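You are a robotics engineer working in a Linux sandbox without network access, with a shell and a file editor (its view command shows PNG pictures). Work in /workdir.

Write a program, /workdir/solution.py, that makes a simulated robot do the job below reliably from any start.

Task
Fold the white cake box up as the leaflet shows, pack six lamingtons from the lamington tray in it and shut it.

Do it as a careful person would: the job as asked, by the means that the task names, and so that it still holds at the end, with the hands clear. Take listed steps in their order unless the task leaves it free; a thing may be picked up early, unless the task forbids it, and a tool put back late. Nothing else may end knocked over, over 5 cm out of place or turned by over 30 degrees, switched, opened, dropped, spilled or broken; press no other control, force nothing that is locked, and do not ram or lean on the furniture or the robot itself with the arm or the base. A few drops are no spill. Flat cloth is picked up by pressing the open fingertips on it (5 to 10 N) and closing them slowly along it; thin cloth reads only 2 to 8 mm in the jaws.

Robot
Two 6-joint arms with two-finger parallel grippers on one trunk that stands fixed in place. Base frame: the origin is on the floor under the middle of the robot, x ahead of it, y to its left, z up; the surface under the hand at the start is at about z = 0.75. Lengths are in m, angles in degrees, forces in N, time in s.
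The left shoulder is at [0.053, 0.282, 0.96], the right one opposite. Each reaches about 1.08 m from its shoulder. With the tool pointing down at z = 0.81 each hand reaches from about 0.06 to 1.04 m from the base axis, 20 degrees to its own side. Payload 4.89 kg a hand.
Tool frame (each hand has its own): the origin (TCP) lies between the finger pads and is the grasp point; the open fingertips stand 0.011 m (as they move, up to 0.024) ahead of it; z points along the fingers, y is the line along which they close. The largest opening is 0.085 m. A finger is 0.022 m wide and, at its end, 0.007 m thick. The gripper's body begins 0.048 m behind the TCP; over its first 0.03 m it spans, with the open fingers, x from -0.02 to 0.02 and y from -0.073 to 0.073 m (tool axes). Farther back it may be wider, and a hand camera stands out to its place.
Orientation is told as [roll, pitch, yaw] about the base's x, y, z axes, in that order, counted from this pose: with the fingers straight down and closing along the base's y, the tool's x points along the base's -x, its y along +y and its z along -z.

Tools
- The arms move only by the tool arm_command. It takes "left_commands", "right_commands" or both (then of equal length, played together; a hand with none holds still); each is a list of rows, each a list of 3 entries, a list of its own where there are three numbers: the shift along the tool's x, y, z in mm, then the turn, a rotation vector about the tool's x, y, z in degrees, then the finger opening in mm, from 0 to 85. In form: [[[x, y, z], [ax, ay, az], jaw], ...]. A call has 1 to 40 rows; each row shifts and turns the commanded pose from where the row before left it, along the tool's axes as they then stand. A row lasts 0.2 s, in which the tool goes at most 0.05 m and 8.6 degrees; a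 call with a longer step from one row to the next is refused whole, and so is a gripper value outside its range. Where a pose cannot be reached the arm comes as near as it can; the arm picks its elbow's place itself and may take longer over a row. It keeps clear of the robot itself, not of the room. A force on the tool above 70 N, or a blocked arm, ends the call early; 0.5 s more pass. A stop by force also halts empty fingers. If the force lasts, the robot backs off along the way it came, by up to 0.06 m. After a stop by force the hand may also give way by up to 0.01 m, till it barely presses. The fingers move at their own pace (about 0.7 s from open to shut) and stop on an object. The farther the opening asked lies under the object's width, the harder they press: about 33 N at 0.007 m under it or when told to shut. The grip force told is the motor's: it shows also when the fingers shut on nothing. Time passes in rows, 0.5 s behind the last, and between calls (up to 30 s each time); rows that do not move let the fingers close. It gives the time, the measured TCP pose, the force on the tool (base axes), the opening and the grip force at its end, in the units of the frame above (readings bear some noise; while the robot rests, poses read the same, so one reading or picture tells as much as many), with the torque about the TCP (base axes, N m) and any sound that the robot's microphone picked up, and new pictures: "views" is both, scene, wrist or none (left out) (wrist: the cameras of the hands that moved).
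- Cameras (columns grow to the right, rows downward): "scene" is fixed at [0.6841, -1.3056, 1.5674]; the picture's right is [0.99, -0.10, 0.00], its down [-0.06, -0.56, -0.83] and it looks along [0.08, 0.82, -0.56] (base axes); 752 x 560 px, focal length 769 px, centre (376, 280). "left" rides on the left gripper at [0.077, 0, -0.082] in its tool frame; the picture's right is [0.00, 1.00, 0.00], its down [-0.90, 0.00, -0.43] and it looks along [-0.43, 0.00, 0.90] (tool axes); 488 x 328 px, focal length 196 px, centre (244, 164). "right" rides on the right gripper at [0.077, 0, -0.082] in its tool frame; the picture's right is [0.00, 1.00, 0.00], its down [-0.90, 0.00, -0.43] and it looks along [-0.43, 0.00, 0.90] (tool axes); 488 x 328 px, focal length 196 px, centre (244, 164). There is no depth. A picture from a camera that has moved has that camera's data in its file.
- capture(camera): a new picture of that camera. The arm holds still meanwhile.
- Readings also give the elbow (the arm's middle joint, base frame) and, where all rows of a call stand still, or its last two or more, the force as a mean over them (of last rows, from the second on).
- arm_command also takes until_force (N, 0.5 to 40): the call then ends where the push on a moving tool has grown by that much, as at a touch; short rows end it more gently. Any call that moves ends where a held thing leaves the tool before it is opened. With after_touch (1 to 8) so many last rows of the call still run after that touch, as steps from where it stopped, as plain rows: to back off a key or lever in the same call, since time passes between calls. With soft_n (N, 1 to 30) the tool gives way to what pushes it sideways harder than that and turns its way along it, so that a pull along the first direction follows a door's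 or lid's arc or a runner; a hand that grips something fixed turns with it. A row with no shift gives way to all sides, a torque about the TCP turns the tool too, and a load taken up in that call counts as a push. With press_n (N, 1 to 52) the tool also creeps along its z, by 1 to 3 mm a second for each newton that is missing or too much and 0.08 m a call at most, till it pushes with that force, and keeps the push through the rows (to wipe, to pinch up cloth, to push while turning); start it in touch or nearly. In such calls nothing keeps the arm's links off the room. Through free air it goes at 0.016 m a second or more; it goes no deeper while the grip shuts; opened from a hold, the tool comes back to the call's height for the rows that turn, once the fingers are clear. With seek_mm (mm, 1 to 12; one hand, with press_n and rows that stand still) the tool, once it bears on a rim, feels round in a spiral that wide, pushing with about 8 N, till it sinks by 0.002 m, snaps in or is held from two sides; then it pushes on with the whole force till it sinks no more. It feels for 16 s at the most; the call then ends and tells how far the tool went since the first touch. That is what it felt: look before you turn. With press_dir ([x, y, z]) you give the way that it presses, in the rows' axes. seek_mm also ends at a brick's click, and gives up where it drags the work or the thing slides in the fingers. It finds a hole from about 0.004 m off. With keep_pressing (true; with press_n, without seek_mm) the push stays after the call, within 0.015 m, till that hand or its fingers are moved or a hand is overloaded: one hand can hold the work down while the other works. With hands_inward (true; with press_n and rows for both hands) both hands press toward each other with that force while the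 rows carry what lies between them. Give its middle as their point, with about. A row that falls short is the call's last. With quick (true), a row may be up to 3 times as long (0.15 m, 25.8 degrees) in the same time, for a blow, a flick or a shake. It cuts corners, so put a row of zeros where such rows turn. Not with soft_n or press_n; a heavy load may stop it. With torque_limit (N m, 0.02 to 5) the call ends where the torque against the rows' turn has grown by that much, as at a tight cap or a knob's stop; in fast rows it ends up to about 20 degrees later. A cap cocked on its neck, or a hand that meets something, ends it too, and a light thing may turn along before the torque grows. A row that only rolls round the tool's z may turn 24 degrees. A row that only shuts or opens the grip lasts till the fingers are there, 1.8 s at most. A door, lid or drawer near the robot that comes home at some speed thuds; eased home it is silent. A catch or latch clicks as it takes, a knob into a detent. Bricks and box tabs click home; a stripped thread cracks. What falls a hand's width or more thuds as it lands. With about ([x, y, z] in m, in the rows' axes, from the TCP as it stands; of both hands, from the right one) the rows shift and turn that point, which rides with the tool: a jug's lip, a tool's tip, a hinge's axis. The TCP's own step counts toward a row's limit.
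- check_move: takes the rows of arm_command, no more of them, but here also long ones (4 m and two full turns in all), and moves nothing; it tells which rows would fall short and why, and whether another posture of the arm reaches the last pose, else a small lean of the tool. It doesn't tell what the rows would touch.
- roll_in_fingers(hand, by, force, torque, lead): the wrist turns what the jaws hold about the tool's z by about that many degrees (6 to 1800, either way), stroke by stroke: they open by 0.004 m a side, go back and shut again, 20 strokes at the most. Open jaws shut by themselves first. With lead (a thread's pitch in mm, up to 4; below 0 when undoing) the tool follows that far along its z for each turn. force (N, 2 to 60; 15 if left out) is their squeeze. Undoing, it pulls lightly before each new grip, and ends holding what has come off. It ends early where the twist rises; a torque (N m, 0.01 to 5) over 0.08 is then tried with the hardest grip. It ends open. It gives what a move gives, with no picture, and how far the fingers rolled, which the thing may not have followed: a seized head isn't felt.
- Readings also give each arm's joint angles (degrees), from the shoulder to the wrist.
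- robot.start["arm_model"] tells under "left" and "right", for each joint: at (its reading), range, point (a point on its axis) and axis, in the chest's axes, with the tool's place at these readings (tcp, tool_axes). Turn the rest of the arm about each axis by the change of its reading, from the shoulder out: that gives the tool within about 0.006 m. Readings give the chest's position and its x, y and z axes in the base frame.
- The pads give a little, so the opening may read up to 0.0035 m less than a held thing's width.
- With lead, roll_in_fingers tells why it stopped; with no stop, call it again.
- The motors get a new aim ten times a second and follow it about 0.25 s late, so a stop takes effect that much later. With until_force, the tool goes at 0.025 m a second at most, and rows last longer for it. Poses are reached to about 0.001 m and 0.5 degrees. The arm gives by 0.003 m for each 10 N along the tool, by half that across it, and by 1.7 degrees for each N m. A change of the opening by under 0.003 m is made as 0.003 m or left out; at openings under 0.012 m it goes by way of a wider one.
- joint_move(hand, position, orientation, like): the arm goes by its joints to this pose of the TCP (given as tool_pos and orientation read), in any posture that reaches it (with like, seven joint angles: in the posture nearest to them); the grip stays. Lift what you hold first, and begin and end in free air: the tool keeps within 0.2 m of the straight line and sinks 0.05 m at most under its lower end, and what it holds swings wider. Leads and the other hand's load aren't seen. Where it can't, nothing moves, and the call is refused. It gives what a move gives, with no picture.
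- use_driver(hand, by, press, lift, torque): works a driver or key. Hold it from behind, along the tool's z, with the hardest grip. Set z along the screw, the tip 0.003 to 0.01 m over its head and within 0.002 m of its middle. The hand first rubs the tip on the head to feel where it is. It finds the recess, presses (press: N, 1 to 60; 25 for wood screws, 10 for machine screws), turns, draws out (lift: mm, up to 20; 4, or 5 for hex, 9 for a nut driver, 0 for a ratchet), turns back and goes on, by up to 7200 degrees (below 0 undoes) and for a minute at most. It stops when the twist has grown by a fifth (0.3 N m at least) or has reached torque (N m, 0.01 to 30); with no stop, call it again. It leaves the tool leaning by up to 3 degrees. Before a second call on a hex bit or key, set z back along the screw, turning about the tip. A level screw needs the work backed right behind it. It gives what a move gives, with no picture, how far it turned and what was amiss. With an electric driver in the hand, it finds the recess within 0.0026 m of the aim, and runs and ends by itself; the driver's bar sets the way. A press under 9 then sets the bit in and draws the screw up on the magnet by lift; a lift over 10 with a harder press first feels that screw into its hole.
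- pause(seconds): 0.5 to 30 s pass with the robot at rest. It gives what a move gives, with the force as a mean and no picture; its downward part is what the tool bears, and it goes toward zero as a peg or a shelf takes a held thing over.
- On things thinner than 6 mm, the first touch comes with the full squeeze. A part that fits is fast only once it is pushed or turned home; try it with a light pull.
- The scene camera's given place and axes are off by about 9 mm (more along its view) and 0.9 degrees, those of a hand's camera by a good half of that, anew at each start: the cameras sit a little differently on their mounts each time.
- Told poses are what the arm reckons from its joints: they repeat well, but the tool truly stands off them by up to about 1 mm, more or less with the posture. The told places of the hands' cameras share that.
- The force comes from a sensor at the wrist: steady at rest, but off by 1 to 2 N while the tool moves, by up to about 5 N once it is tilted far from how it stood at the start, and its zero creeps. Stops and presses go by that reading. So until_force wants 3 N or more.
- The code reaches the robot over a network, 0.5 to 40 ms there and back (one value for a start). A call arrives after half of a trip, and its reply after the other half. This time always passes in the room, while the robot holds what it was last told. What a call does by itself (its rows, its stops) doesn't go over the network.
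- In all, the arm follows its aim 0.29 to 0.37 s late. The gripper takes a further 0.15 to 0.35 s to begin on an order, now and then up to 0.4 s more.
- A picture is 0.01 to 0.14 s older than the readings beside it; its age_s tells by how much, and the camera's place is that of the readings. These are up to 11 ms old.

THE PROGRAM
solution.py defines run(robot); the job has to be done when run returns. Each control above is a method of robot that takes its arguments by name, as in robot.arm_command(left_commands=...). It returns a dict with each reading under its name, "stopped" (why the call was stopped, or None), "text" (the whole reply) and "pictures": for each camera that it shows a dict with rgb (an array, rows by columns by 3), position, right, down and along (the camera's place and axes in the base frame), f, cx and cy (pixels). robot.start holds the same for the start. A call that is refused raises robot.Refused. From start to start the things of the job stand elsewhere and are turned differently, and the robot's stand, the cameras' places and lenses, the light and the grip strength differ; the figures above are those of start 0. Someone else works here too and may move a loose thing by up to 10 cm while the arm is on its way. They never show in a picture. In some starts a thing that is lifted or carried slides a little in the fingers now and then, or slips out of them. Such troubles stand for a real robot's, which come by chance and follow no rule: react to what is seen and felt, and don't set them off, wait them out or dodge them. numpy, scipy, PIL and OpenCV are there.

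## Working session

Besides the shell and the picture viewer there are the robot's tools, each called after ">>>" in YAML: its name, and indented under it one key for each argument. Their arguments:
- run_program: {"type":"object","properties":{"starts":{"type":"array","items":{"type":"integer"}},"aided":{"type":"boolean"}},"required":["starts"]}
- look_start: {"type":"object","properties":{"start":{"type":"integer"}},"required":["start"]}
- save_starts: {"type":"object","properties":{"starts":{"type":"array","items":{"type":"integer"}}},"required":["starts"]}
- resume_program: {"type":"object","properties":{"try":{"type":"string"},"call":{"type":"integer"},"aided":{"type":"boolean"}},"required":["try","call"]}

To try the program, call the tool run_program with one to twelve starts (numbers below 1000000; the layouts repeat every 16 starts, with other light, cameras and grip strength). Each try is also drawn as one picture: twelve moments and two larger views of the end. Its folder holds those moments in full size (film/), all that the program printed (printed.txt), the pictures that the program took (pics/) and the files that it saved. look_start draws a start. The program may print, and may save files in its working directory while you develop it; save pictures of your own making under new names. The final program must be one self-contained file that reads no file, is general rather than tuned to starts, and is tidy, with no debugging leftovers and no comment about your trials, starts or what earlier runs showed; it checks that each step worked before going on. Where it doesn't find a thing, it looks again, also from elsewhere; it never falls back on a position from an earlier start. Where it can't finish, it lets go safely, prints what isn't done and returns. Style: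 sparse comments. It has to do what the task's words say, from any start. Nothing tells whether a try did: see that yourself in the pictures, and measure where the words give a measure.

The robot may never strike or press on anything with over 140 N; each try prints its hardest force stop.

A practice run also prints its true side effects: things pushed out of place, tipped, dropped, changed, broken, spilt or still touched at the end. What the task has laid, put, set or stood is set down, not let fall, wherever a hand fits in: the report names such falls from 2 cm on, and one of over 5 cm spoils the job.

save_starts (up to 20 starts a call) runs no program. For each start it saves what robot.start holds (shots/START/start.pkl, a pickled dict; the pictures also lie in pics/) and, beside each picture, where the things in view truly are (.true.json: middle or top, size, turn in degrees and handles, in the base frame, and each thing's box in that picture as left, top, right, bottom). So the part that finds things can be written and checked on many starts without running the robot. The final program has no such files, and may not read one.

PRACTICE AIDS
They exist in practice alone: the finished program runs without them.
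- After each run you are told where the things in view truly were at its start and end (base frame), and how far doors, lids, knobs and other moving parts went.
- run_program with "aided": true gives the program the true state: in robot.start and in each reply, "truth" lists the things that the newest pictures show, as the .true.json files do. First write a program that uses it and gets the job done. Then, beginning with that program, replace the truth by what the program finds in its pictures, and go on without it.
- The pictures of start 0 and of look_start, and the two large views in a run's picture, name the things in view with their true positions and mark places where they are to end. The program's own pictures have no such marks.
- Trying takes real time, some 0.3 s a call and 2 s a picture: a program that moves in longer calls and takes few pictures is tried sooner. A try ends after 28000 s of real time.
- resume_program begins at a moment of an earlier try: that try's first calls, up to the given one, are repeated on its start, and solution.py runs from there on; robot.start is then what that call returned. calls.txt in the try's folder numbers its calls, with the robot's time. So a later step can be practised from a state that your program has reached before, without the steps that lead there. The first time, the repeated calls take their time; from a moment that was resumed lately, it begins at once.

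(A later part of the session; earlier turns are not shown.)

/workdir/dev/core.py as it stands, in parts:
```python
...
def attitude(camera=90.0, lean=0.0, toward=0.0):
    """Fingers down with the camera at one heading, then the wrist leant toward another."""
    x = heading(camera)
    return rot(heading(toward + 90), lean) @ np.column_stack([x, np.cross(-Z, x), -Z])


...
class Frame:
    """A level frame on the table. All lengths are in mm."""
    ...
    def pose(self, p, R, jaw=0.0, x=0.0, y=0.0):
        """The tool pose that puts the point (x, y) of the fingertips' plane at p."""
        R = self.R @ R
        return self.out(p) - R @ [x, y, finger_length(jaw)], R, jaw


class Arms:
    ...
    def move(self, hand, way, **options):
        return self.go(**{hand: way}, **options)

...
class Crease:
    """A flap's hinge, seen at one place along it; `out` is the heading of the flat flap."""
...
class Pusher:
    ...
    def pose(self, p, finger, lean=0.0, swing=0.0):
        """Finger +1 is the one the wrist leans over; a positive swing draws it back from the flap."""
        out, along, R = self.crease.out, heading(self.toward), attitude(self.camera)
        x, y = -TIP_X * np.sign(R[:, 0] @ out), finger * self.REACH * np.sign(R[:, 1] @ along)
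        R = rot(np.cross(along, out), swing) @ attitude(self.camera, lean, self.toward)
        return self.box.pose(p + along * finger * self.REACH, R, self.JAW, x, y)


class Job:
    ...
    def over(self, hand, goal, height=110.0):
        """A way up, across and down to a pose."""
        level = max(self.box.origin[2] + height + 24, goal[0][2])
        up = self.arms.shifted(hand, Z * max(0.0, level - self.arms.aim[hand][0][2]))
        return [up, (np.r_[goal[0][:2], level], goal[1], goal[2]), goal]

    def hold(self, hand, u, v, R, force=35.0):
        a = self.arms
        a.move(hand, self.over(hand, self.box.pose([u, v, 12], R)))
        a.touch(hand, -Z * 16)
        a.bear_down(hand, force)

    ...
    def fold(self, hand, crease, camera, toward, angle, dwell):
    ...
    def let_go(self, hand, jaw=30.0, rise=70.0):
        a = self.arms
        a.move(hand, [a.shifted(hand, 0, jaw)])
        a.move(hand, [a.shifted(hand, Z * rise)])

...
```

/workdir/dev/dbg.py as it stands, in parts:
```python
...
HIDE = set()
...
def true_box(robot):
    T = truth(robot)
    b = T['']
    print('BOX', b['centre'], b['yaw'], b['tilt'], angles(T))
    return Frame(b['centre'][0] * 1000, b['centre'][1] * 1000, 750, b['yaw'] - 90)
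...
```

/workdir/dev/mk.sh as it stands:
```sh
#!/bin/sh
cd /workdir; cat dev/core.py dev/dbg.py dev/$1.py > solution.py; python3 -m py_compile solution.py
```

>>> resume_program:
  try: "027_start11"
  call: 258
  aided: true

```text
start 11: the program ran to its end; ended at 221 s after 50 calls; force stops 0; side effects: none; picture: runs/028_start11/film.png
truly, at the start (base frame, m): white cake box middle [0.712, -0.152, 0.751], turned -173.0 degrees; lamington middle [0.648, 0.213, 0.769], turned -121.0 degrees; white cake box inside top [0.712, -0.154, 0.753], turned -173.0 degrees; lamington middle [0.681, 0.281, 0.769], turned -113.0 degrees; lamington middle [0.818, 0.215, 0.769], turned -110.0 degrees; lamington middle [0.749, 0.248, 0.769], turned -118.0 degrees; lamington middle [0.785, 0.147, 0.769], turned -119.0 degrees; lamington middle [0.716, 0.18, 0.769], turned -112.0 degrees; white cake box right side middle [0.588, -0.167, 0.751], turned to 0.0 degrees (shut 90.0, open 0.0); white cake box right back ear middle [0.6, -0.266, 0.751], turned to 0.0 degrees (shut 90.0, open 0.0); white cake box right front ear middle [0.577, -0.067, 0.751], turned to -0.0 degrees (shut 90.0, open 0.0); white cake box back wall middle [0.723, -0.253, 0.751], turned to -0.0 degrees (shut 90.0, open 0.0); white cake box front wall middle [0.7, -0.051, 0.751], turned to -0.0 degrees (shut 90.0, open 0.0); white cake box right lid wing middle [0.623, -0.365, 0.751], turned to 0.0 degrees (shut 90.0, open 0.0); white cake box wall top middle [0.697, -0.021, 0.751], turned to -0.0 degrees (shut 90.0, open 0.0); white cake box inner wall middle [0.693, 0.01, 0.751], turned to -0.0 degrees (shut 90.0, open 0.0)
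truly, at the end (base frame, m): white cake box middle [0.717, -0.19, 0.752], turned -178.0 degrees; lamington middle [0.648, 0.213, 0.769], turned -121.0 degrees; white cake box inside top [0.717, -0.191, 0.753], turned -178.0 degrees; lamington middle [0.681, 0.281, 0.769], turned -113.0 degrees; lamington middle [0.818, 0.215, 0.769], turned -110.0 degrees; lamington middle [0.749, 0.248, 0.769], turned -118.0 degrees; lamington middle [0.785, 0.147, 0.769], turned -119.0 degrees; white cake box wall top middle [0.715, -0.119, 0.807], turned to 83.9 degrees (shut 90.0, open 0.0); white cake box right side middle [0.62, -0.193, 0.779], turned to 88.9 degrees (shut 90.0, open 0.0); white cake box right back ear middle [0.652, -0.265, 0.78], turned to 86.0 degrees (shut 90.0, open 0.0); white cake box inner wall middle [0.715, -0.122, 0.78], turned to 95.3 degrees (shut 90.0, open 0.0); white cake box front wall middle [0.715, -0.115, 0.779], turned to 89.5 degrees (shut 90.0, open 0.0); white cake box right front ear middle [0.647, -0.121, 0.78], turned to 89.6 degrees (shut 90.0, open 0.0); white cake box left side middle [0.814, -0.186, 0.779], turned to 88.9 degrees (shut 90.0, open 0.0); white cake box back wall middle [0.721, -0.291, 0.752], turned to -0.0 degrees (shut 90.0, open 0.0); white cake box left back ear middle [0.788, -0.261, 0.78], turned to 84.5 degrees (shut 90.0, open 0.0)
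truly, parts that move: white cake box right side turns from 90 (shut) to 0 (open) degrees: 0 at the start, 0 to 90 on the way, 88.9 at the end; white cake box right back ear turns from 90 (shut) to 0 (open) degrees: 0 at the start, 0 to 86.1 on the way, 86 at the end; white cake box right front ear turns from 90 (shut) to 0 (open) degrees: -0 at the start, -0 to 90 on the way, 89.6 at the end; white cake box back wall turns from 90 (shut) to 0 (open) degrees: -0 at the start, -0 to 0.4 on the way, -0 at the end; white cake box front wall turns from 90 (shut) to 0 (open) degrees: -0 at the start, -0 to 90.4 on the way, 89.5 at the end; white cake box right lid wing turns from 90 (shut) to 0 (open) degrees: 0 at the start, 0 to 0.1 on the way, 0.1 at the end; white cake box wall top turns from 90 (shut) to 0 (open) degrees: -0 at the start, -0 to 97.9 on the way, 83.9 at the end; white cake box inner wall turns from 90 (shut) to 0 (open) degrees: -0 at the start, -0 to 109.2 on the way, 95.3 at the end
BOX [0.718, -0.191, 0.752] -178.0 0 fw=89.4 iw=101.6 ls=89.2 rs=89.6 wt=71.8
205s sq 16 10 l [68.1 -0.6 10.4] F[-0.1 -0.4  0.3] j16.4 fw=89.4 iw=101.6 ls=89.2 rs=89.6 wt=71.8
0.0
206s sq 12 11 l [69.9 -0.8 11.1] F[ 0.2 -0.3  0.2] j14.8 fw=89.4 iw=101.8 ls=89.2 rs=89.6 wt=71.7
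8.2
208s sq 0 12 l [71.3 -0.5 11.3] F[-0.4 -0.1 -0.5] j9.2 fw=90.0 iw=109.2 ls=88.8 rs=89.2 wt=70.9
25.8
209s sq 0 12 l [71.3 -0.5 11.4] F[-0.1 -0.2 -0.4] j9.2 fw=90.0 iw=109.2 ls=88.8 rs=89.2 wt=70.9
26.2
211s free l [71.6 -0.1 82.2] F[-0.2 -0.1 -0.9] j30.4 fw=89.7 iw=103.1 ls=88.5 rs=88.8 wt=75.9
216s top 60 l [67.6 -0.1 60.3] F[-0.  -0.3  0.5] fw=89.7 iw=103.1 ls=88.5 rs=88.8 wt=75.9
217s top 57 l [67.5 -0.3 58.8] F[-0.3 -0.1  2.9] fw=89.6 iw=100.6 ls=88.7 rs=88.7 wt=78.5
  TXT heard: click, click
218s top 54 l [67.4 -0.3 58.4] F[0.8 1.1 7.1] fw=89.6 iw=98.3 ls=88.8 rs=88.8 wt=80.9
MISS left [ 0.1 -0.9  7. ] [-2.3  1.1 13. ]
218s top 51 l [67.1 -0.2 58. ] F[ 1.2  2.3 13. ] fw=89.9 iw=98.3 ls=88.8 rs=88.8 wt=80.9
MISS left [ 0.1 -0.9  9.7] [-3.   0.3 17.5]
219s top 48 l [67.1 -0.2 57.7] F[ 0.4  3.  17.5] fw=89.8 iw=95.8 ls=88.9 rs=88.9 wt=83.4
BOX [0.717, -0.19, 0.752] -178.0 0 fw=89.5 iw=95.3 ls=88.9 rs=88.9 wt=83.9
```

```bash
cd /workdir
cat > dev/x4.py <<'E'
def run(robot):
    HIDE.update(['lbe','rbe','lfe','rfe','fw','iw','wt'])
    a = Arms(robot)
    j = Job(a, true_box(robot))
    a.move('right', [j.box.pose([-150, 100, 120], attitude(180, 20, 180))])
    P = lambda z, jaw: j.box.pose([70.7, 0, z], attitude(90), jaw)
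    a.move('left', [P(80, 30), P(25, 30), P(25, 0)])
    j.box = Frame(717, -75, 750, 90)
    a.move('left', [P(25.5, 0)], step=15.0)
    j.let_go('left')
    j.box = true_box(robot)
    a.move('right', j.over('right', j.box.pose([-260, 0, 110], attitude(90))))
    j.hold('left', -160, 0, attitude(90, 33, 10))
    j.fold('right', Crease(-213, -92.5, -90, 47), 90, 180, 168, 5)
    j.fold('right', Crease(-213, 92.5, 90, 47), 90, 180, 168, 5)
    j.fold('right', Crease(-267, 0, 180, 46), 180, 270, 172, 6)
    true_box(robot)
E
dev/mk.sh x4;  tail -1 runs/028_start11/calls.txt
```

```text
308 221.0 s capture
```

```bash
cd /workdir && cat dev/core.py && cat dev/dbg.py && cat dev/x4.py && cat dev/mk.sh
```

```text
import re

import numpy as np
import cv2
from scipy.spatial.transform import Rotation as Rot

HANDS = ('left', 'right')
DOWN = np.diag([-1.0, 1.0, -1.0])
X, Y, Z = np.eye(3)
HALF = 1.5
TIP_X, TIP_Y = 11.0, 4.7
SIDE_REST = 76.0


def rot(axis, deg):
    axis = np.asarray(axis, float)
    return Rot.from_rotvec(axis / np.linalg.norm(axis) * np.radians(deg)).as_matrix()


def heading(deg):
    return np.array([np.cos(np.radians(deg)), np.sin(np.radians(deg)), 0.0])


def attitude(camera=90.0, lean=0.0, toward=0.0):
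    """Fingers down with the camera at one heading, then the wrist leant toward another."""
    x = heading(camera)
    return rot(heading(toward + 90), lean) @ np.column_stack([x, np.cross(-Z, x), -Z])


def finger_length(jaw):
    return np.interp(jaw, [0, 10, 20, 30, 40, 50, 60, 70, 85], [24.0, 24.5, 24.3, 23.6, 22.5, 21.1, 19.2, 16.6, 11.2])


def sweep(start, end, step):
    return np.linspace(start, end, int(np.ceil(abs(end - start) / step)) + 1)[1:]


class Frame:
    """A level frame on the table. All lengths are in mm."""

    def __init__(self, x, y, z, yaw):
        self.origin, self.yaw, self.R = np.array([x, y, z], float), yaw, rot(Z, yaw)

    def out(self, p):
        return self.origin + np.asarray(p, float) @ self.R.T

    def into(self, p):
        return (np.asarray(p, float) - self.origin) @ self.R

    def pose(self, p, R, jaw=0.0, x=0.0, y=0.0):
        """The tool pose that puts the point (x, y) of the fingertips' plane at p."""
        R = self.R @ R
        return self.out(p) - R @ [x, y, finger_length(jaw)], R, jaw


class Arms:
    def __init__(self, robot):
        self.robot, self.last = robot, robot.start
        self.aim = {h: self.measured(h) + (min(85.0, self.opening(h)),) for h in HANDS}

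    def measured(self, hand):
        turn = Rot.from_euler('xyz', self.last[hand + '_orientation'], degrees=True)
        return np.array(self.last[hand + '_tool_pos']) * 1000, turn.as_matrix() @ DOWN

    def opening(self, hand):
        return self.last[hand + '_opening'] * 1000

    def force(self, hand):
        return np.array(self.last[hand + '_contact_force'])

    def tip(self, hand):
        p, R = self.measured(hand)
        return p + R[:, 2] * finger_length(self.opening(hand))

    def resync(self, hand):
        self.aim[hand] = self.measured(hand) + (self.aim[hand][2],)

    def shifted(self, hand, by, jaw=None):
        p, R, j = self.aim[hand]
        return p + by, R, j if jaw is None else jaw

    def steps(self, hand, way, step, turn):
        p, R, _ = self.aim[hand]
        poses = []
        for q, Q, jaw in way:
            spin = Rot.from_matrix(R.T @ Q).as_rotvec(degrees=True)
            n = max(1, int(np.ceil(max(np.linalg.norm(q - p) / step, np.linalg.norm(spin) / turn) - 1e-6)))
            for k in np.arange(1, n + 1) / n:
                poses.append((p + (q - p) * k, R @ Rot.from_rotvec(spin * k, degrees=True).as_matrix(), jaw))
            p, R = q, Q
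        return poses

    def rows(self, hand, poses):
        rows = []
        for (p, R, _), (q, Q, jaw) in zip([self.aim[hand]] + poses, poses):
            spin = Rot.from_matrix(R.T @ Q).as_rotvec(degrees=True)
            rows.append([(R.T @ (q - p)).tolist(), spin.tolist(), float(jaw)])
        return rows

    def go(self, step=45.0, turn=8.4, left=None, right=None, carrying=False, **options):
        """Follow a way of poses with one hand or both; tells whether it ran to its end."""
        ways = {h: w for h, w in zip(HANDS, (left, right)) if w}
        while True:
            ways = {h: self.steps(h, w, step, turn) for h, w in ways.items()}
            n = max(map(len, ways.values()))
            ways = {h: w + w[-1:] * (n - len(w)) for h, w in ways.items()}
            done = min(n, 40)
            self.last = self.robot.arm_command(**{h + '_commands': self.rows(h, w[:done]) for h, w in ways.items()}, **options)
            self.note(ways, options)
            stop = self.last['stopped']
            for h, w in ways.items():
                self.aim[h] = w[done - 1]
                if stop or 'press_n' in options or 'out of reach' in self.last['text']:
                    self.resync(h)
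            if stop:
                if carrying or 'left the tool' not in stop:
                    return False
                row = re.search(r'row (\d+)', stop)
                done = int(row.group(1)) - 1 if row else done - 1
            if done == n:
                return True
            ways = {h: w[done:] for h, w in ways.items()}

    def note(self, ways, options):
        pass

    def move(self, hand, way, **options):
        return self.go(**{hand: way}, **options)

    def wait(self, seconds):
        self.last = self.robot.pause(seconds=seconds)

    def touch(self, hand, by, force=3.0):
        return not self.move(hand, [self.shifted(hand, by)], step=2.0, until_force=force)

    def bear_down(self, hand, force, way=None, **options):
        down = self.aim[hand][1].T @ -Z
        return self.move(hand, way or [self.aim[hand]] * 3, press_n=force, press_dir=down.tolist(), keep_pressing=True, **options)

    def lift_off(self, hand, height=25.0):
        self.move(hand, [self.shifted(hand, Z * height)], step=15.0)
        self.resync(hand)


class Crease:
    """A flap's hinge, seen at one place along it; `out` is the heading of the flat flap."""

    def __init__(self, u, v, out, width):
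        self.at, self.heading, self.out, self.width = np.array([u, v, HALF]), out, heading(out), width

    def point(self, angle, radius):
        """A point on the flap's outer face."""
        c, s = np.cos(np.radians(angle)), np.sin(np.radians(angle))
        return self.at + self.out * (radius * c + HALF * s) + Z * (radius * s - HALF * c)

    def push_point(self, angle, lap=10.0):
        """Where a fingertip's edge stands when it holds the flap at that angle."""
        if angle <= 90:
            return self.point(angle, self.width) - Z * lap
        return self.point(angle, self.width - lap)


def front_point(wall, roll, radius, off=HALF):
    """A point on the outer face of the inner wall, with the front wall and the roll-over at these angles."""
    arm = lambda t: X * np.cos(np.radians(t)) + Z * np.sin(np.radians(t))
    hinge = np.array([74, 0, HALF]) + 55 * arm(wall) + 6.6 * arm(wall + roll / 2)
    return hinge + radius * arm(wall + roll) + off * arm(wall + roll - 90)


class Pusher:
    """Two slightly parted fingers, side by side along a flap's edge."""
    JAW = 20.0
    REACH = JAW / 2 + TIP_Y

    def __init__(self, box, crease, camera, toward):
        self.box, self.crease, self.camera, self.toward = box, crease, camera, toward

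    def pose(self, p, finger, lean=0.0, swing=0.0):
        """Finger +1 is the one the wrist leans over; a positive swing draws it back from the flap."""
        out, along, R = self.crease.out, heading(self.toward), attitude(self.camera)
        x, y = -TIP_X * np.sign(R[:, 0] @ out), finger * self.REACH * np.sign(R[:, 1] @ along)
        R = rot(np.cross(along, out), swing) @ attitude(self.camera, lean, self.toward)
        return self.box.pose(p + along * finger * self.REACH, R, self.JAW, x, y)


class Job:
    def __init__(self, arms, box):
        self.arms, self.box = arms, box

    def over(self, hand, goal, height=110.0):
        """A way up, across and down to a pose."""
        level = max(self.box.origin[2] + height + 24, goal[0][2])
        up = self.arms.shifted(hand, Z * max(0.0, level - self.arms.aim[hand][0][2]))
        return [up, (np.r_[goal[0][:2], level], goal[1], goal[2]), goal]

    def hold(self, hand, u, v, R, force=35.0):
        a = self.arms
        a.move(hand, self.over(hand, self.box.pose([u, v, 12], R)))
        a.touch(hand, -Z * 16)
        a.bear_down(hand, force)

    def prise(self, hand, tool, angle, push=13.0):
        """Lift a flat flap: one finger raises its edge by friction, then the other takes it from lower down."""
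        a, crease = self.arms, tool.crease
        w, out = crease.width, self.box.R @ crease.out
        a.move(hand, self.over(hand, tool.pose(crease.point(0, w + 6) + Z * 5, -1, 0, 6)))
        zero = a.force(hand)
        a.touch(hand, -Z * 7)
        floor = Z * (np.clip(self.box.into(a.tip(hand))[2], -1.5, 1.5) + 0.3)
        give = push / 3
        for _ in range(4):
            a.move(hand, [tool.pose(crease.point(0, w - give) + floor, -1, 0, 6)], step=4.0)
            missing = push - (a.force(hand) - zero) @ out
            self.log('load', hand)
            if abs(missing) < 0.2 * push:
                break
            give += missing / 3
        sprung = (a.measured(hand)[0] - a.aim[hand][0]) @ out
        crease.at = crease.at + crease.out * (sprung - give) + floor
        rise, lean = 7.0, np.degrees(np.arcsin(6.5 / (2 * tool.REACH)))
        first = np.degrees(rise / w)
        way = [tool.pose(crease.point(first * k, w - sprung), -1, lean * k, 6) for k in (1 / 3, 2 / 3, 1)]
        way += [tool.pose(crease.point(first, w - sprung), -1, lean, 0)]
        for t in np.r_[first, sweep(first, angle, 270 / w)]:
            give = sprung * np.interp(t, [20, 50], [1, 0.15])
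            lap = np.interp(t, [60, 90], [6.5, 10])
            way.append(tool.pose(crease.push_point(t, lap) - crease.out * give * (t < 90), 1, lean, -4))
        a.move(hand, way)
        self.log('folded', hand)
        return lean

    def fold(self, hand, crease, camera, toward, angle, dwell):
        a, tool = self.arms, Pusher(self.box, crease, camera, toward)
        lean = self.prise(hand, tool, angle)
        a.wait(dwell)
        self.log('held', hand, True)
        back = [crease.push_point(t) for t in sweep(angle, 0.55 * angle - 8, 15)]
        a.move(hand, [tool.pose(p, 1, lean, -4) for p in back + [back[-1] + crease.out * 10 + Z * 5]])
        self.log('rest', hand, True)

    def ear_pose(self, end, side, angle, gap=0.0, radius=40.0, height=30.0):
        """Upright shut fingers against the outer face of an ear."""
        c, s = np.cos(np.radians([SIDE_REST, angle])), np.sin(np.radians([SIDE_REST, angle]))
        up, inward = np.array([0, side * c[0], s[0]]), np.array([0, -side * s[0], c[0]])
        along, normal = end * c[1] * X + s[1] * inward, end * s[1] * X - c[1] * inward
        p = np.array([end * 71, side * 96.5, HALF]) + up * height + along * radius
        R = attitude(90)
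        clear = HALF + gap + np.abs(normal @ R[:, :2]) @ [TIP_X, TIP_Y] + max(0.0, -normal[2]) * (54 - height)
        return self.box.pose(p + normal * [1, 1, 0] * clear, R)

    def tuck(self, hand, end, side, angle, dwell):
        a = self.arms
        a.move(hand, self.over(hand, self.ear_pose(end, side, 0, 9), 85))
        a.move(hand, [self.ear_pose(end, side, t) for t in sweep(-15, angle, 15)])
        self.log('ear', hand)
        a.wait(dwell)
        self.log('held', hand, True)
        way = [self.ear_pose(end, side, t) for t in sweep(angle, 0.55 * angle - 12, 20)]
        a.move(hand, way + [(way[-1][0] + Z * 50,) + way[-1][1:]])
        self.log('rest', hand, True)

    def pinch_side(self, side, u=-10.0):
        """Stand a side upright between the right hand's pads, which then hold the box."""
        a, R = self.arms, attitude(180, 20, 180)
        pose = lambda inner, jaw, z: self.box.pose([u, side * (inner + jaw / 2), z], R, jaw)
        back = lambda p: (p[0] - self.box.R @ X * 110,) + p[1:]
        via = [back(a.aim['right']), back(pose(86, 44, 85))] if side > 0 else self.over('right', pose(86, 44, 75), 75)
        a.move('right', via + [pose(86, 44, 75), pose(86, 44, 9)])
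        a.move('right', [pose(91, 38, 9), pose(93, 30, 9), pose(94, 22, 9), pose(94, 14, 9), pose(96.5, 0, 9), pose(96.5, 0, 9)])
        self.log('pinched', None, True)

    def let_go(self, hand, jaw=30.0, rise=70.0):
        a = self.arms
        a.move(hand, [a.shifted(hand, 0, jaw)])
        a.move(hand, [a.shifted(hand, Z * rise)])

    def raise_front(self):
        a = self.arms
        tool = Pusher(self.box, Crease(74, 0, 0, 113), 0, 90)
        lean = self.prise('left', tool, 90)
        way = [tool.pose(tool.crease.push_point(t), 1, lean, -4) for t in sweep(90, 32, 12)]
        a.move('left', way + [(way[-1][0] + self.box.R @ [20, 0, 30],) + way[-1][1:]])
        self.log('rest', 'left', True)

    def hook_front(self):
        a, flap, R = self.arms, Crease(74, 0, 0, 113), attitude(90)
        shut = lambda p: self.box.pose(p + X * TIP_Y, R)
        start = shut(flap.push_point(28))
        a.move('left', [(start[0] + self.box.R @ [15, 0, 30],) + start[1:], start])
        a.move('left', [shut(flap.push_point(t)) for t in sweep(28, 90, 8)])
        self.log('up', 'left', True)
        for wall, roll in ((90, 15), (90, 30), (90, 45), (89, 60), (88, 72), (87, 84)):
            a.move('left', [shut(front_point(wall, roll, 44))], step=5.0)
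            self.log(f'roll {roll}', 'left', True)

    def straddle(self, roll, radius, jaw=None):
        """One finger on the inner wall's outer face, the other behind the front wall."""
        p = front_point(89, roll, radius)
        jaw = 76.5 - p[0] if jaw is None else jaw
        return self.box.pose(p + X * jaw / 2, attitude(90), jaw)

    def roll_in(self):
        a = self.arms
        for jaw in (0, 8, 16, 24, 32, 40, 48):
            a.move('left', [self.straddle(88, 44 - jaw / 16, jaw)], step=4.0)
            self.log(f'open {jaw}', 'left', True)
        for roll, r in ((100, 41), (115, 40), (130, 38), (145, 36), (160, 34), (172, 33)):
            a.move('left', [self.straddle(roll, r)], step=4.0)
            self.log(f'roll {roll}', 'left', True)
            if a.force('left')[2] > 22:
                break

    def log(self, *a):
        pass

np.set_printoptions(suppress=True, precision=1, linewidth=200)
def truth(robot, cams=('scene', 'left', 'right')):
    T = {}
    for c in cams:
        for t in robot.capture(camera=c).get('truth', []):
            if t['name'].startswith('white'): T[t['name'][15:]] = t
    return T
HIDE = set()
def angles(T):
    sh = lambda k: ''.join(w[0] for w in k.split())
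    return ' '.join(f"{sh(k)}={t['now']:.1f}" for k, t in sorted(T.items()) if 'now' in t and abs(t['now']) >= 1.5 and sh(k) not in HIDE)
def true_box(robot):
    T = truth(robot)
    b = T['']
    print('BOX', b['centre'], b['yaw'], b['tilt'], angles(T))
    return Frame(b['centre'][0] * 1000, b['centre'][1] * 1000, 750, b['yaw'] - 90)
def _note(self, ways, options):
    r = self.last
    if r['stopped'] and 'as much as was asked' not in r['stopped']: print('STOP', r['stopped'][:200])
    for l in r['text'].split('\n'):
        if ':' not in l or l.split(':')[0] not in KNOWN:
            if 'stops so far' not in l and 'stopped in row' not in l and 'as much as was asked' not in l and 'joints allow' not in l: print('  TXT', l[:200])
KNOWN = {'time_s', 'chest position', 'chest axes'} | {h + k for h in HANDS for k in ('_tool_pos', '_orientation', '_contact_force', '_torque', '_opening', '_gripper_force', '_joint angles', '_elbow', '_mean force', '_still pressing with')}
Arms.note = _note
_go = Arms.go
def go(self, *a, **k):
    ok = _go(self, *a, **k)
    for h in HANDS:
        if k.get(h):
            e = self.measured(h)[0] - self.aim[h][0]
            if np.linalg.norm(e) > 7: print('MISS', h, e, self.force(h))
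    return ok
Arms.go = go
def _log(self, tag, hand=None, look=False):
    a = self.arms
    o = f"{a.last['time_s']:.0f}s {tag}"
    for h in ([hand] if hand else HANDS):
        o += f" {h[0]} {self.box.into(a.tip(h))} F{self.box.R.T @ a.force(h)}" + (f" j{a.opening(h):.1f}" if a.opening(h) > .5 else '')
    if look: o += ' ' + angles(truth(a.robot))
    print(o)
Job.log = _log

def _spheres(p, R, jaw):
    S = []
    for sg in (-1, 1):
        S += [(0, sg * (jaw / 2 + 4), 12, 11), (0, sg * (jaw / 2 + 8), -8, 12), (0, sg * (jaw * .35 + 22), -28, 16), (0, sg * (44 + jaw * .12), -55, 20)]
    S += [(0, 0, -68, 22), (0, 0, -110, 42), (0, 0, -150, 42), (0, 0, -200, 45), (0, 0, -250, 55), (77, 0, -95, 26), (50, 0, -120, 20)]
    S = np.array(S, float)
    return p + S[:, :3] @ R.T, S[:, 3]
def _gap(A, B):
    (p, r), (q, s) = _spheres(*A), _spheres(*B)
    return (np.linalg.norm(p[:, None] - q[None], axis=2) - r[:, None] - s[None]).min()
def _dense(a, way):
    out = []
    for b in way:
        for t in np.linspace(0, 1, 7)[1:]:
            out.append((a[0] + (b[0] - a[0]) * t, a[1] @ Rot.from_rotvec(Rot.from_matrix(a[1].T @ b[1]).as_rotvec() * t).as_matrix(), b[2]))
        a = b
    return out
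_go2 = Arms.go
def go2(self, *a, **k):
    P = {h: _dense(self.aim[h], k[h]) if k.get(h) else [self.aim[h]] for h in HANDS}
    n = max(map(len, P.values()))
    g = min(_gap(P['left'][min(i, len(P['left']) - 1)], P['right'][min(i, len(P['right']) - 1)]) for i in range(n))
    if g < 12: print(f'CLOSE {g:.0f} at {self.last["time_s"]:.0f}s')
    return _go2(self, *a, **k)
Arms.go = go2
def run(robot):
    HIDE.update(['lbe','rbe','lfe','rfe','fw','iw','wt'])
    a = Arms(robot)
    j = Job(a, true_box(robot))
    a.move('right', [j.box.pose([-150, 100, 120], attitude(180, 20, 180))])
    P = lambda z, jaw: j.box.pose([70.7, 0, z], attitude(90), jaw)
    a.move('left', [P(80, 30), P(25, 30), P(25, 0)])
    j.box = Frame(717, -75, 750, 90)
    a.move('left', [P(25.5, 0)], step=15.0)
    j.let_go('left')
    j.box = true_box(robot)
    a.move('right', j.over('right', j.box.pose([-260, 0, 110], attitude(90))))
    j.hold('left', -160, 0, attitude(90, 33, 10))
    j.fold('right', Crease(-213, -92.5, -90, 47), 90, 180, 168, 5)
    j.fold('right', Crease(-213, 92.5, 90, 47), 90, 180, 168, 5)
    j.fold('right', Crease(-267, 0, 180, 46), 180, 270, 172, 6)
    true_box(robot)
#!/bin/sh
cd /workdir; cat dev/core.py dev/dbg.py dev/$1.py > solution.py; python3 -m py_compile solution.py
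```

```bash
cd /workdir; ls dev runs | head -100; tail -30 runs/028_start11/calls.txt
```

```text
dev:
core.py
dbg.py
e1.py
e2.py
e3.py
e4.py
lib0.py
mk.sh
mont.py
ortho.py
x1.py
x2.py
x3.py
x4.py

runs:
002_start4
003_start7
004_start7
005_start7
006_start7
007_start3
008_start3
009_start11
010_start11
011_start11
012_start11
013_start11
014_start11
015_start11
016_start11
017_start11
018_start11
019_start11
020_start11
021_start11
022_start11
023_start11
024_start11
025_start11
026_start11
027_start11
028_start11
279 210.3 s arm_command
280 211.3 s arm_command
281 211.4 s capture
282 211.4 s capture
283 211.4 s capture
284 214.3 s arm_command
285 215.7 s arm_command
286 215.7 s capture
287 215.8 s capture
288 215.8 s capture
289 216.6 s arm_command
290 216.6 s capture
291 216.7 s capture
292 216.7 s capture
293 217.5 s arm_command
294 217.6 s capture
295 217.6 s capture
296 217.6 s capture
297 218.4 s arm_command
298 218.5 s capture
299 218.5 s capture
300 218.5 s capture
301 219.4 s arm_command
302 219.4 s capture
303 219.4 s capture
304 219.4 s capture
305 220.9 s arm_command
306 220.9 s capture
307 220.9 s capture
308 221.0 s capture
```

>>> resume_program:
  try: "028_start11"
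  call: 308
  aided: true

```text
start 11: the program ran to its end; ended at 305 s after 55 calls; force stops 0; side effects: cake box lid is still touched; picture: runs/029_start11/film.png
truly, at the start (base frame, m): white cake box middle [0.712, -0.152, 0.751], turned -173.0 degrees; lamington middle [0.648, 0.213, 0.769], turned -121.0 degrees; white cake box inside top [0.712, -0.154, 0.753], turned -173.0 degrees; lamington middle [0.681, 0.281, 0.769], turned -113.0 degrees; lamington middle [0.818, 0.215, 0.769], turned -110.0 degrees; lamington middle [0.749, 0.248, 0.769], turned -118.0 degrees; lamington middle [0.785, 0.147, 0.769], turned -119.0 degrees; lamington middle [0.716, 0.18, 0.769], turned -112.0 degrees; white cake box right side middle [0.588, -0.167, 0.751], turned to 0.0 degrees (shut 90.0, open 0.0); white cake box right back ear middle [0.6, -0.266, 0.751], turned to 0.0 degrees (shut 90.0, open 0.0); white cake box right front ear middle [0.577, -0.067, 0.751], turned to -0.0 degrees (shut 90.0, open 0.0); white cake box back wall middle [0.723, -0.253, 0.751], turned to -0.0 degrees (shut 90.0, open 0.0); white cake box front wall middle [0.7, -0.051, 0.751], turned to -0.0 degrees (shut 90.0, open 0.0); white cake box right lid wing middle [0.623, -0.365, 0.751], turned to 0.0 degrees (shut 90.0, open 0.0); white cake box wall top middle [0.697, -0.021, 0.751], turned to -0.0 degrees (shut 90.0, open 0.0); white cake box inner wall middle [0.693, 0.01, 0.751], turned to -0.0 degrees (shut 90.0, open 0.0)
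truly, at the end (base frame, m): white cake box middle [0.718, -0.075, 0.752], turned -180.0 degrees; lamington middle [0.818, 0.215, 0.769], turned -110.0 degrees; lamington middle [0.749, 0.248, 0.769], turned -118.0 degrees; lamington middle [0.785, 0.147, 0.769], turned -119.0 degrees; lamington middle [0.716, 0.18, 0.769], turned -112.0 degrees; white cake box back wall middle [0.719, -0.176, 0.751], turned to -0.0 degrees (shut 90.0, open 0.0); white cake box lid flap middle [0.72, -0.338, 0.774], turned to 100.2 degrees (shut 90.0, open 0.0); white cake box lid middle [0.719, -0.273, 0.751], turned to 0.1 degrees (shut 90.0, open 0.0); white cake box right back ear middle [0.651, -0.148, 0.78], turned to 85.9 degrees (shut 90.0, open 0.0); white cake box right lid wing middle [0.63, -0.277, 0.772], turned to 97.2 degrees (shut 90.0, open 0.0); white cake box left lid wing middle [0.809, -0.275, 0.772], turned to 96.9 degrees (shut 90.0, open 0.0); white cake box inner wall middle [0.718, -0.007, 0.78], turned to 95.5 degrees (shut 90.0, open 0.0); white cake box wall top middle [0.718, -0.003, 0.807], turned to 83.7 degrees (shut 90.0, open 0.0); lamington tray middle [0.733, 0.214, 0.756], turned -116.0 degrees; leaflet middle [1.128, -0.044, 0.883], turned -74.0 degrees
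truly, parts that move: white cake box right side turns from 90 (shut) to 0 (open) degrees: 0 at the start, 0 to 89.6 on the way, 88.9 at the end; white cake box right back ear turns from 90 (shut) to 0 (open) degrees: 0 at the start, 0 to 86 on the way, 85.9 at the end; white cake box right front ear turns from 90 (shut) to 0 (open) degrees: -0 at the start, -0 to 90 on the way, 89.6 at the end; white cake box back wall turns from 90 (shut) to 0 (open) degrees: -0 at the start, -0 to 0.1 on the way, -0 at the end; white cake box front wall turns from 90 (shut) to 0 (open) degrees: -0 at the start, -0 to 90 on the way, 89.5 at the end; white cake box right lid wing turns from 90 (shut) to 0 (open) degrees: 0 at the start, 0 to 165.9 on the way, 97.2 at the end; white cake box wall top turns from 90 (shut) to 0 (open) degrees: -0 at the start, -0 to 84.1 on the way, 83.7 at the end; white cake box inner wall turns from 90 (shut) to 0 (open) degrees: -0 at the start, -0 to 109.2 on the way, 95.5 at the end
BOX [0.717, -0.19, 0.752] -178.0 0 ls=88.9 rs=88.9
BOX [0.717, -0.074, 0.752] -180.0 0 ls=88.9 rs=88.9
246s load r [-211.  -151.8    1.9] F[  2.9 -10.9  -0.2] j20.0
254s folded r [-213.4  -67.5   15.4] F[-0.3 -1.6  2.2] j20.0
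259s held r [-213.4  -67.5   15.4] F[-0.4 -1.1  2. ] j20.0 llw=165.3 ls=88.9 rs=88.9
261s rest r [-213.8 -119.5   46.6] F[-0.  -0.7 -0.9] j20.0 llw=97.0 ls=88.9 rs=88.9
267s load r [-211.9  150.6   -0.1] F[3.  6.7 1.2] j20.0
268s load r [-212.   149.6    0.3] F[ 0.1 10.1  1.9] j19.6
275s folded r [-214.8   65.8   14.8] F[ 0.1 -0.7  2.6] j20.0
281s held r [-214.8   65.7   14.6] F[ 0.4 -1.3  2.7] j20.0 llw=97.0 ls=88.9 rlw=165.9 rs=88.9
283s rest r [-215.1  118.7   46.3] F[-0.  -1.2 -0.4] j20.0 llw=97.0 ls=88.9 rlw=97.3 rs=88.9
289s load r [-327.1    1.6    0.8] F[-13.2  -0.2   0.1] j19.6
297s folded r [-244.5   -1.3   12.4] F[-0.6 -0.2  3.3] j20.0
303s held r [-244.5   -1.2   12.3] F[ 0.4 -1.1  3.5] j20.0 llw=96.9 ls=88.9 lf=169.3 rlw=97.2 rs=88.9
305s rest r [-294.7   -0.6   46.4] F[-0.3 -0.2  0.5] j20.0 llw=96.9 lf=100.2 rlw=97.2
BOX [0.718, -0.075, 0.752] -180.0 0 llw=96.9 lf=100.2 rlw=97.2
```

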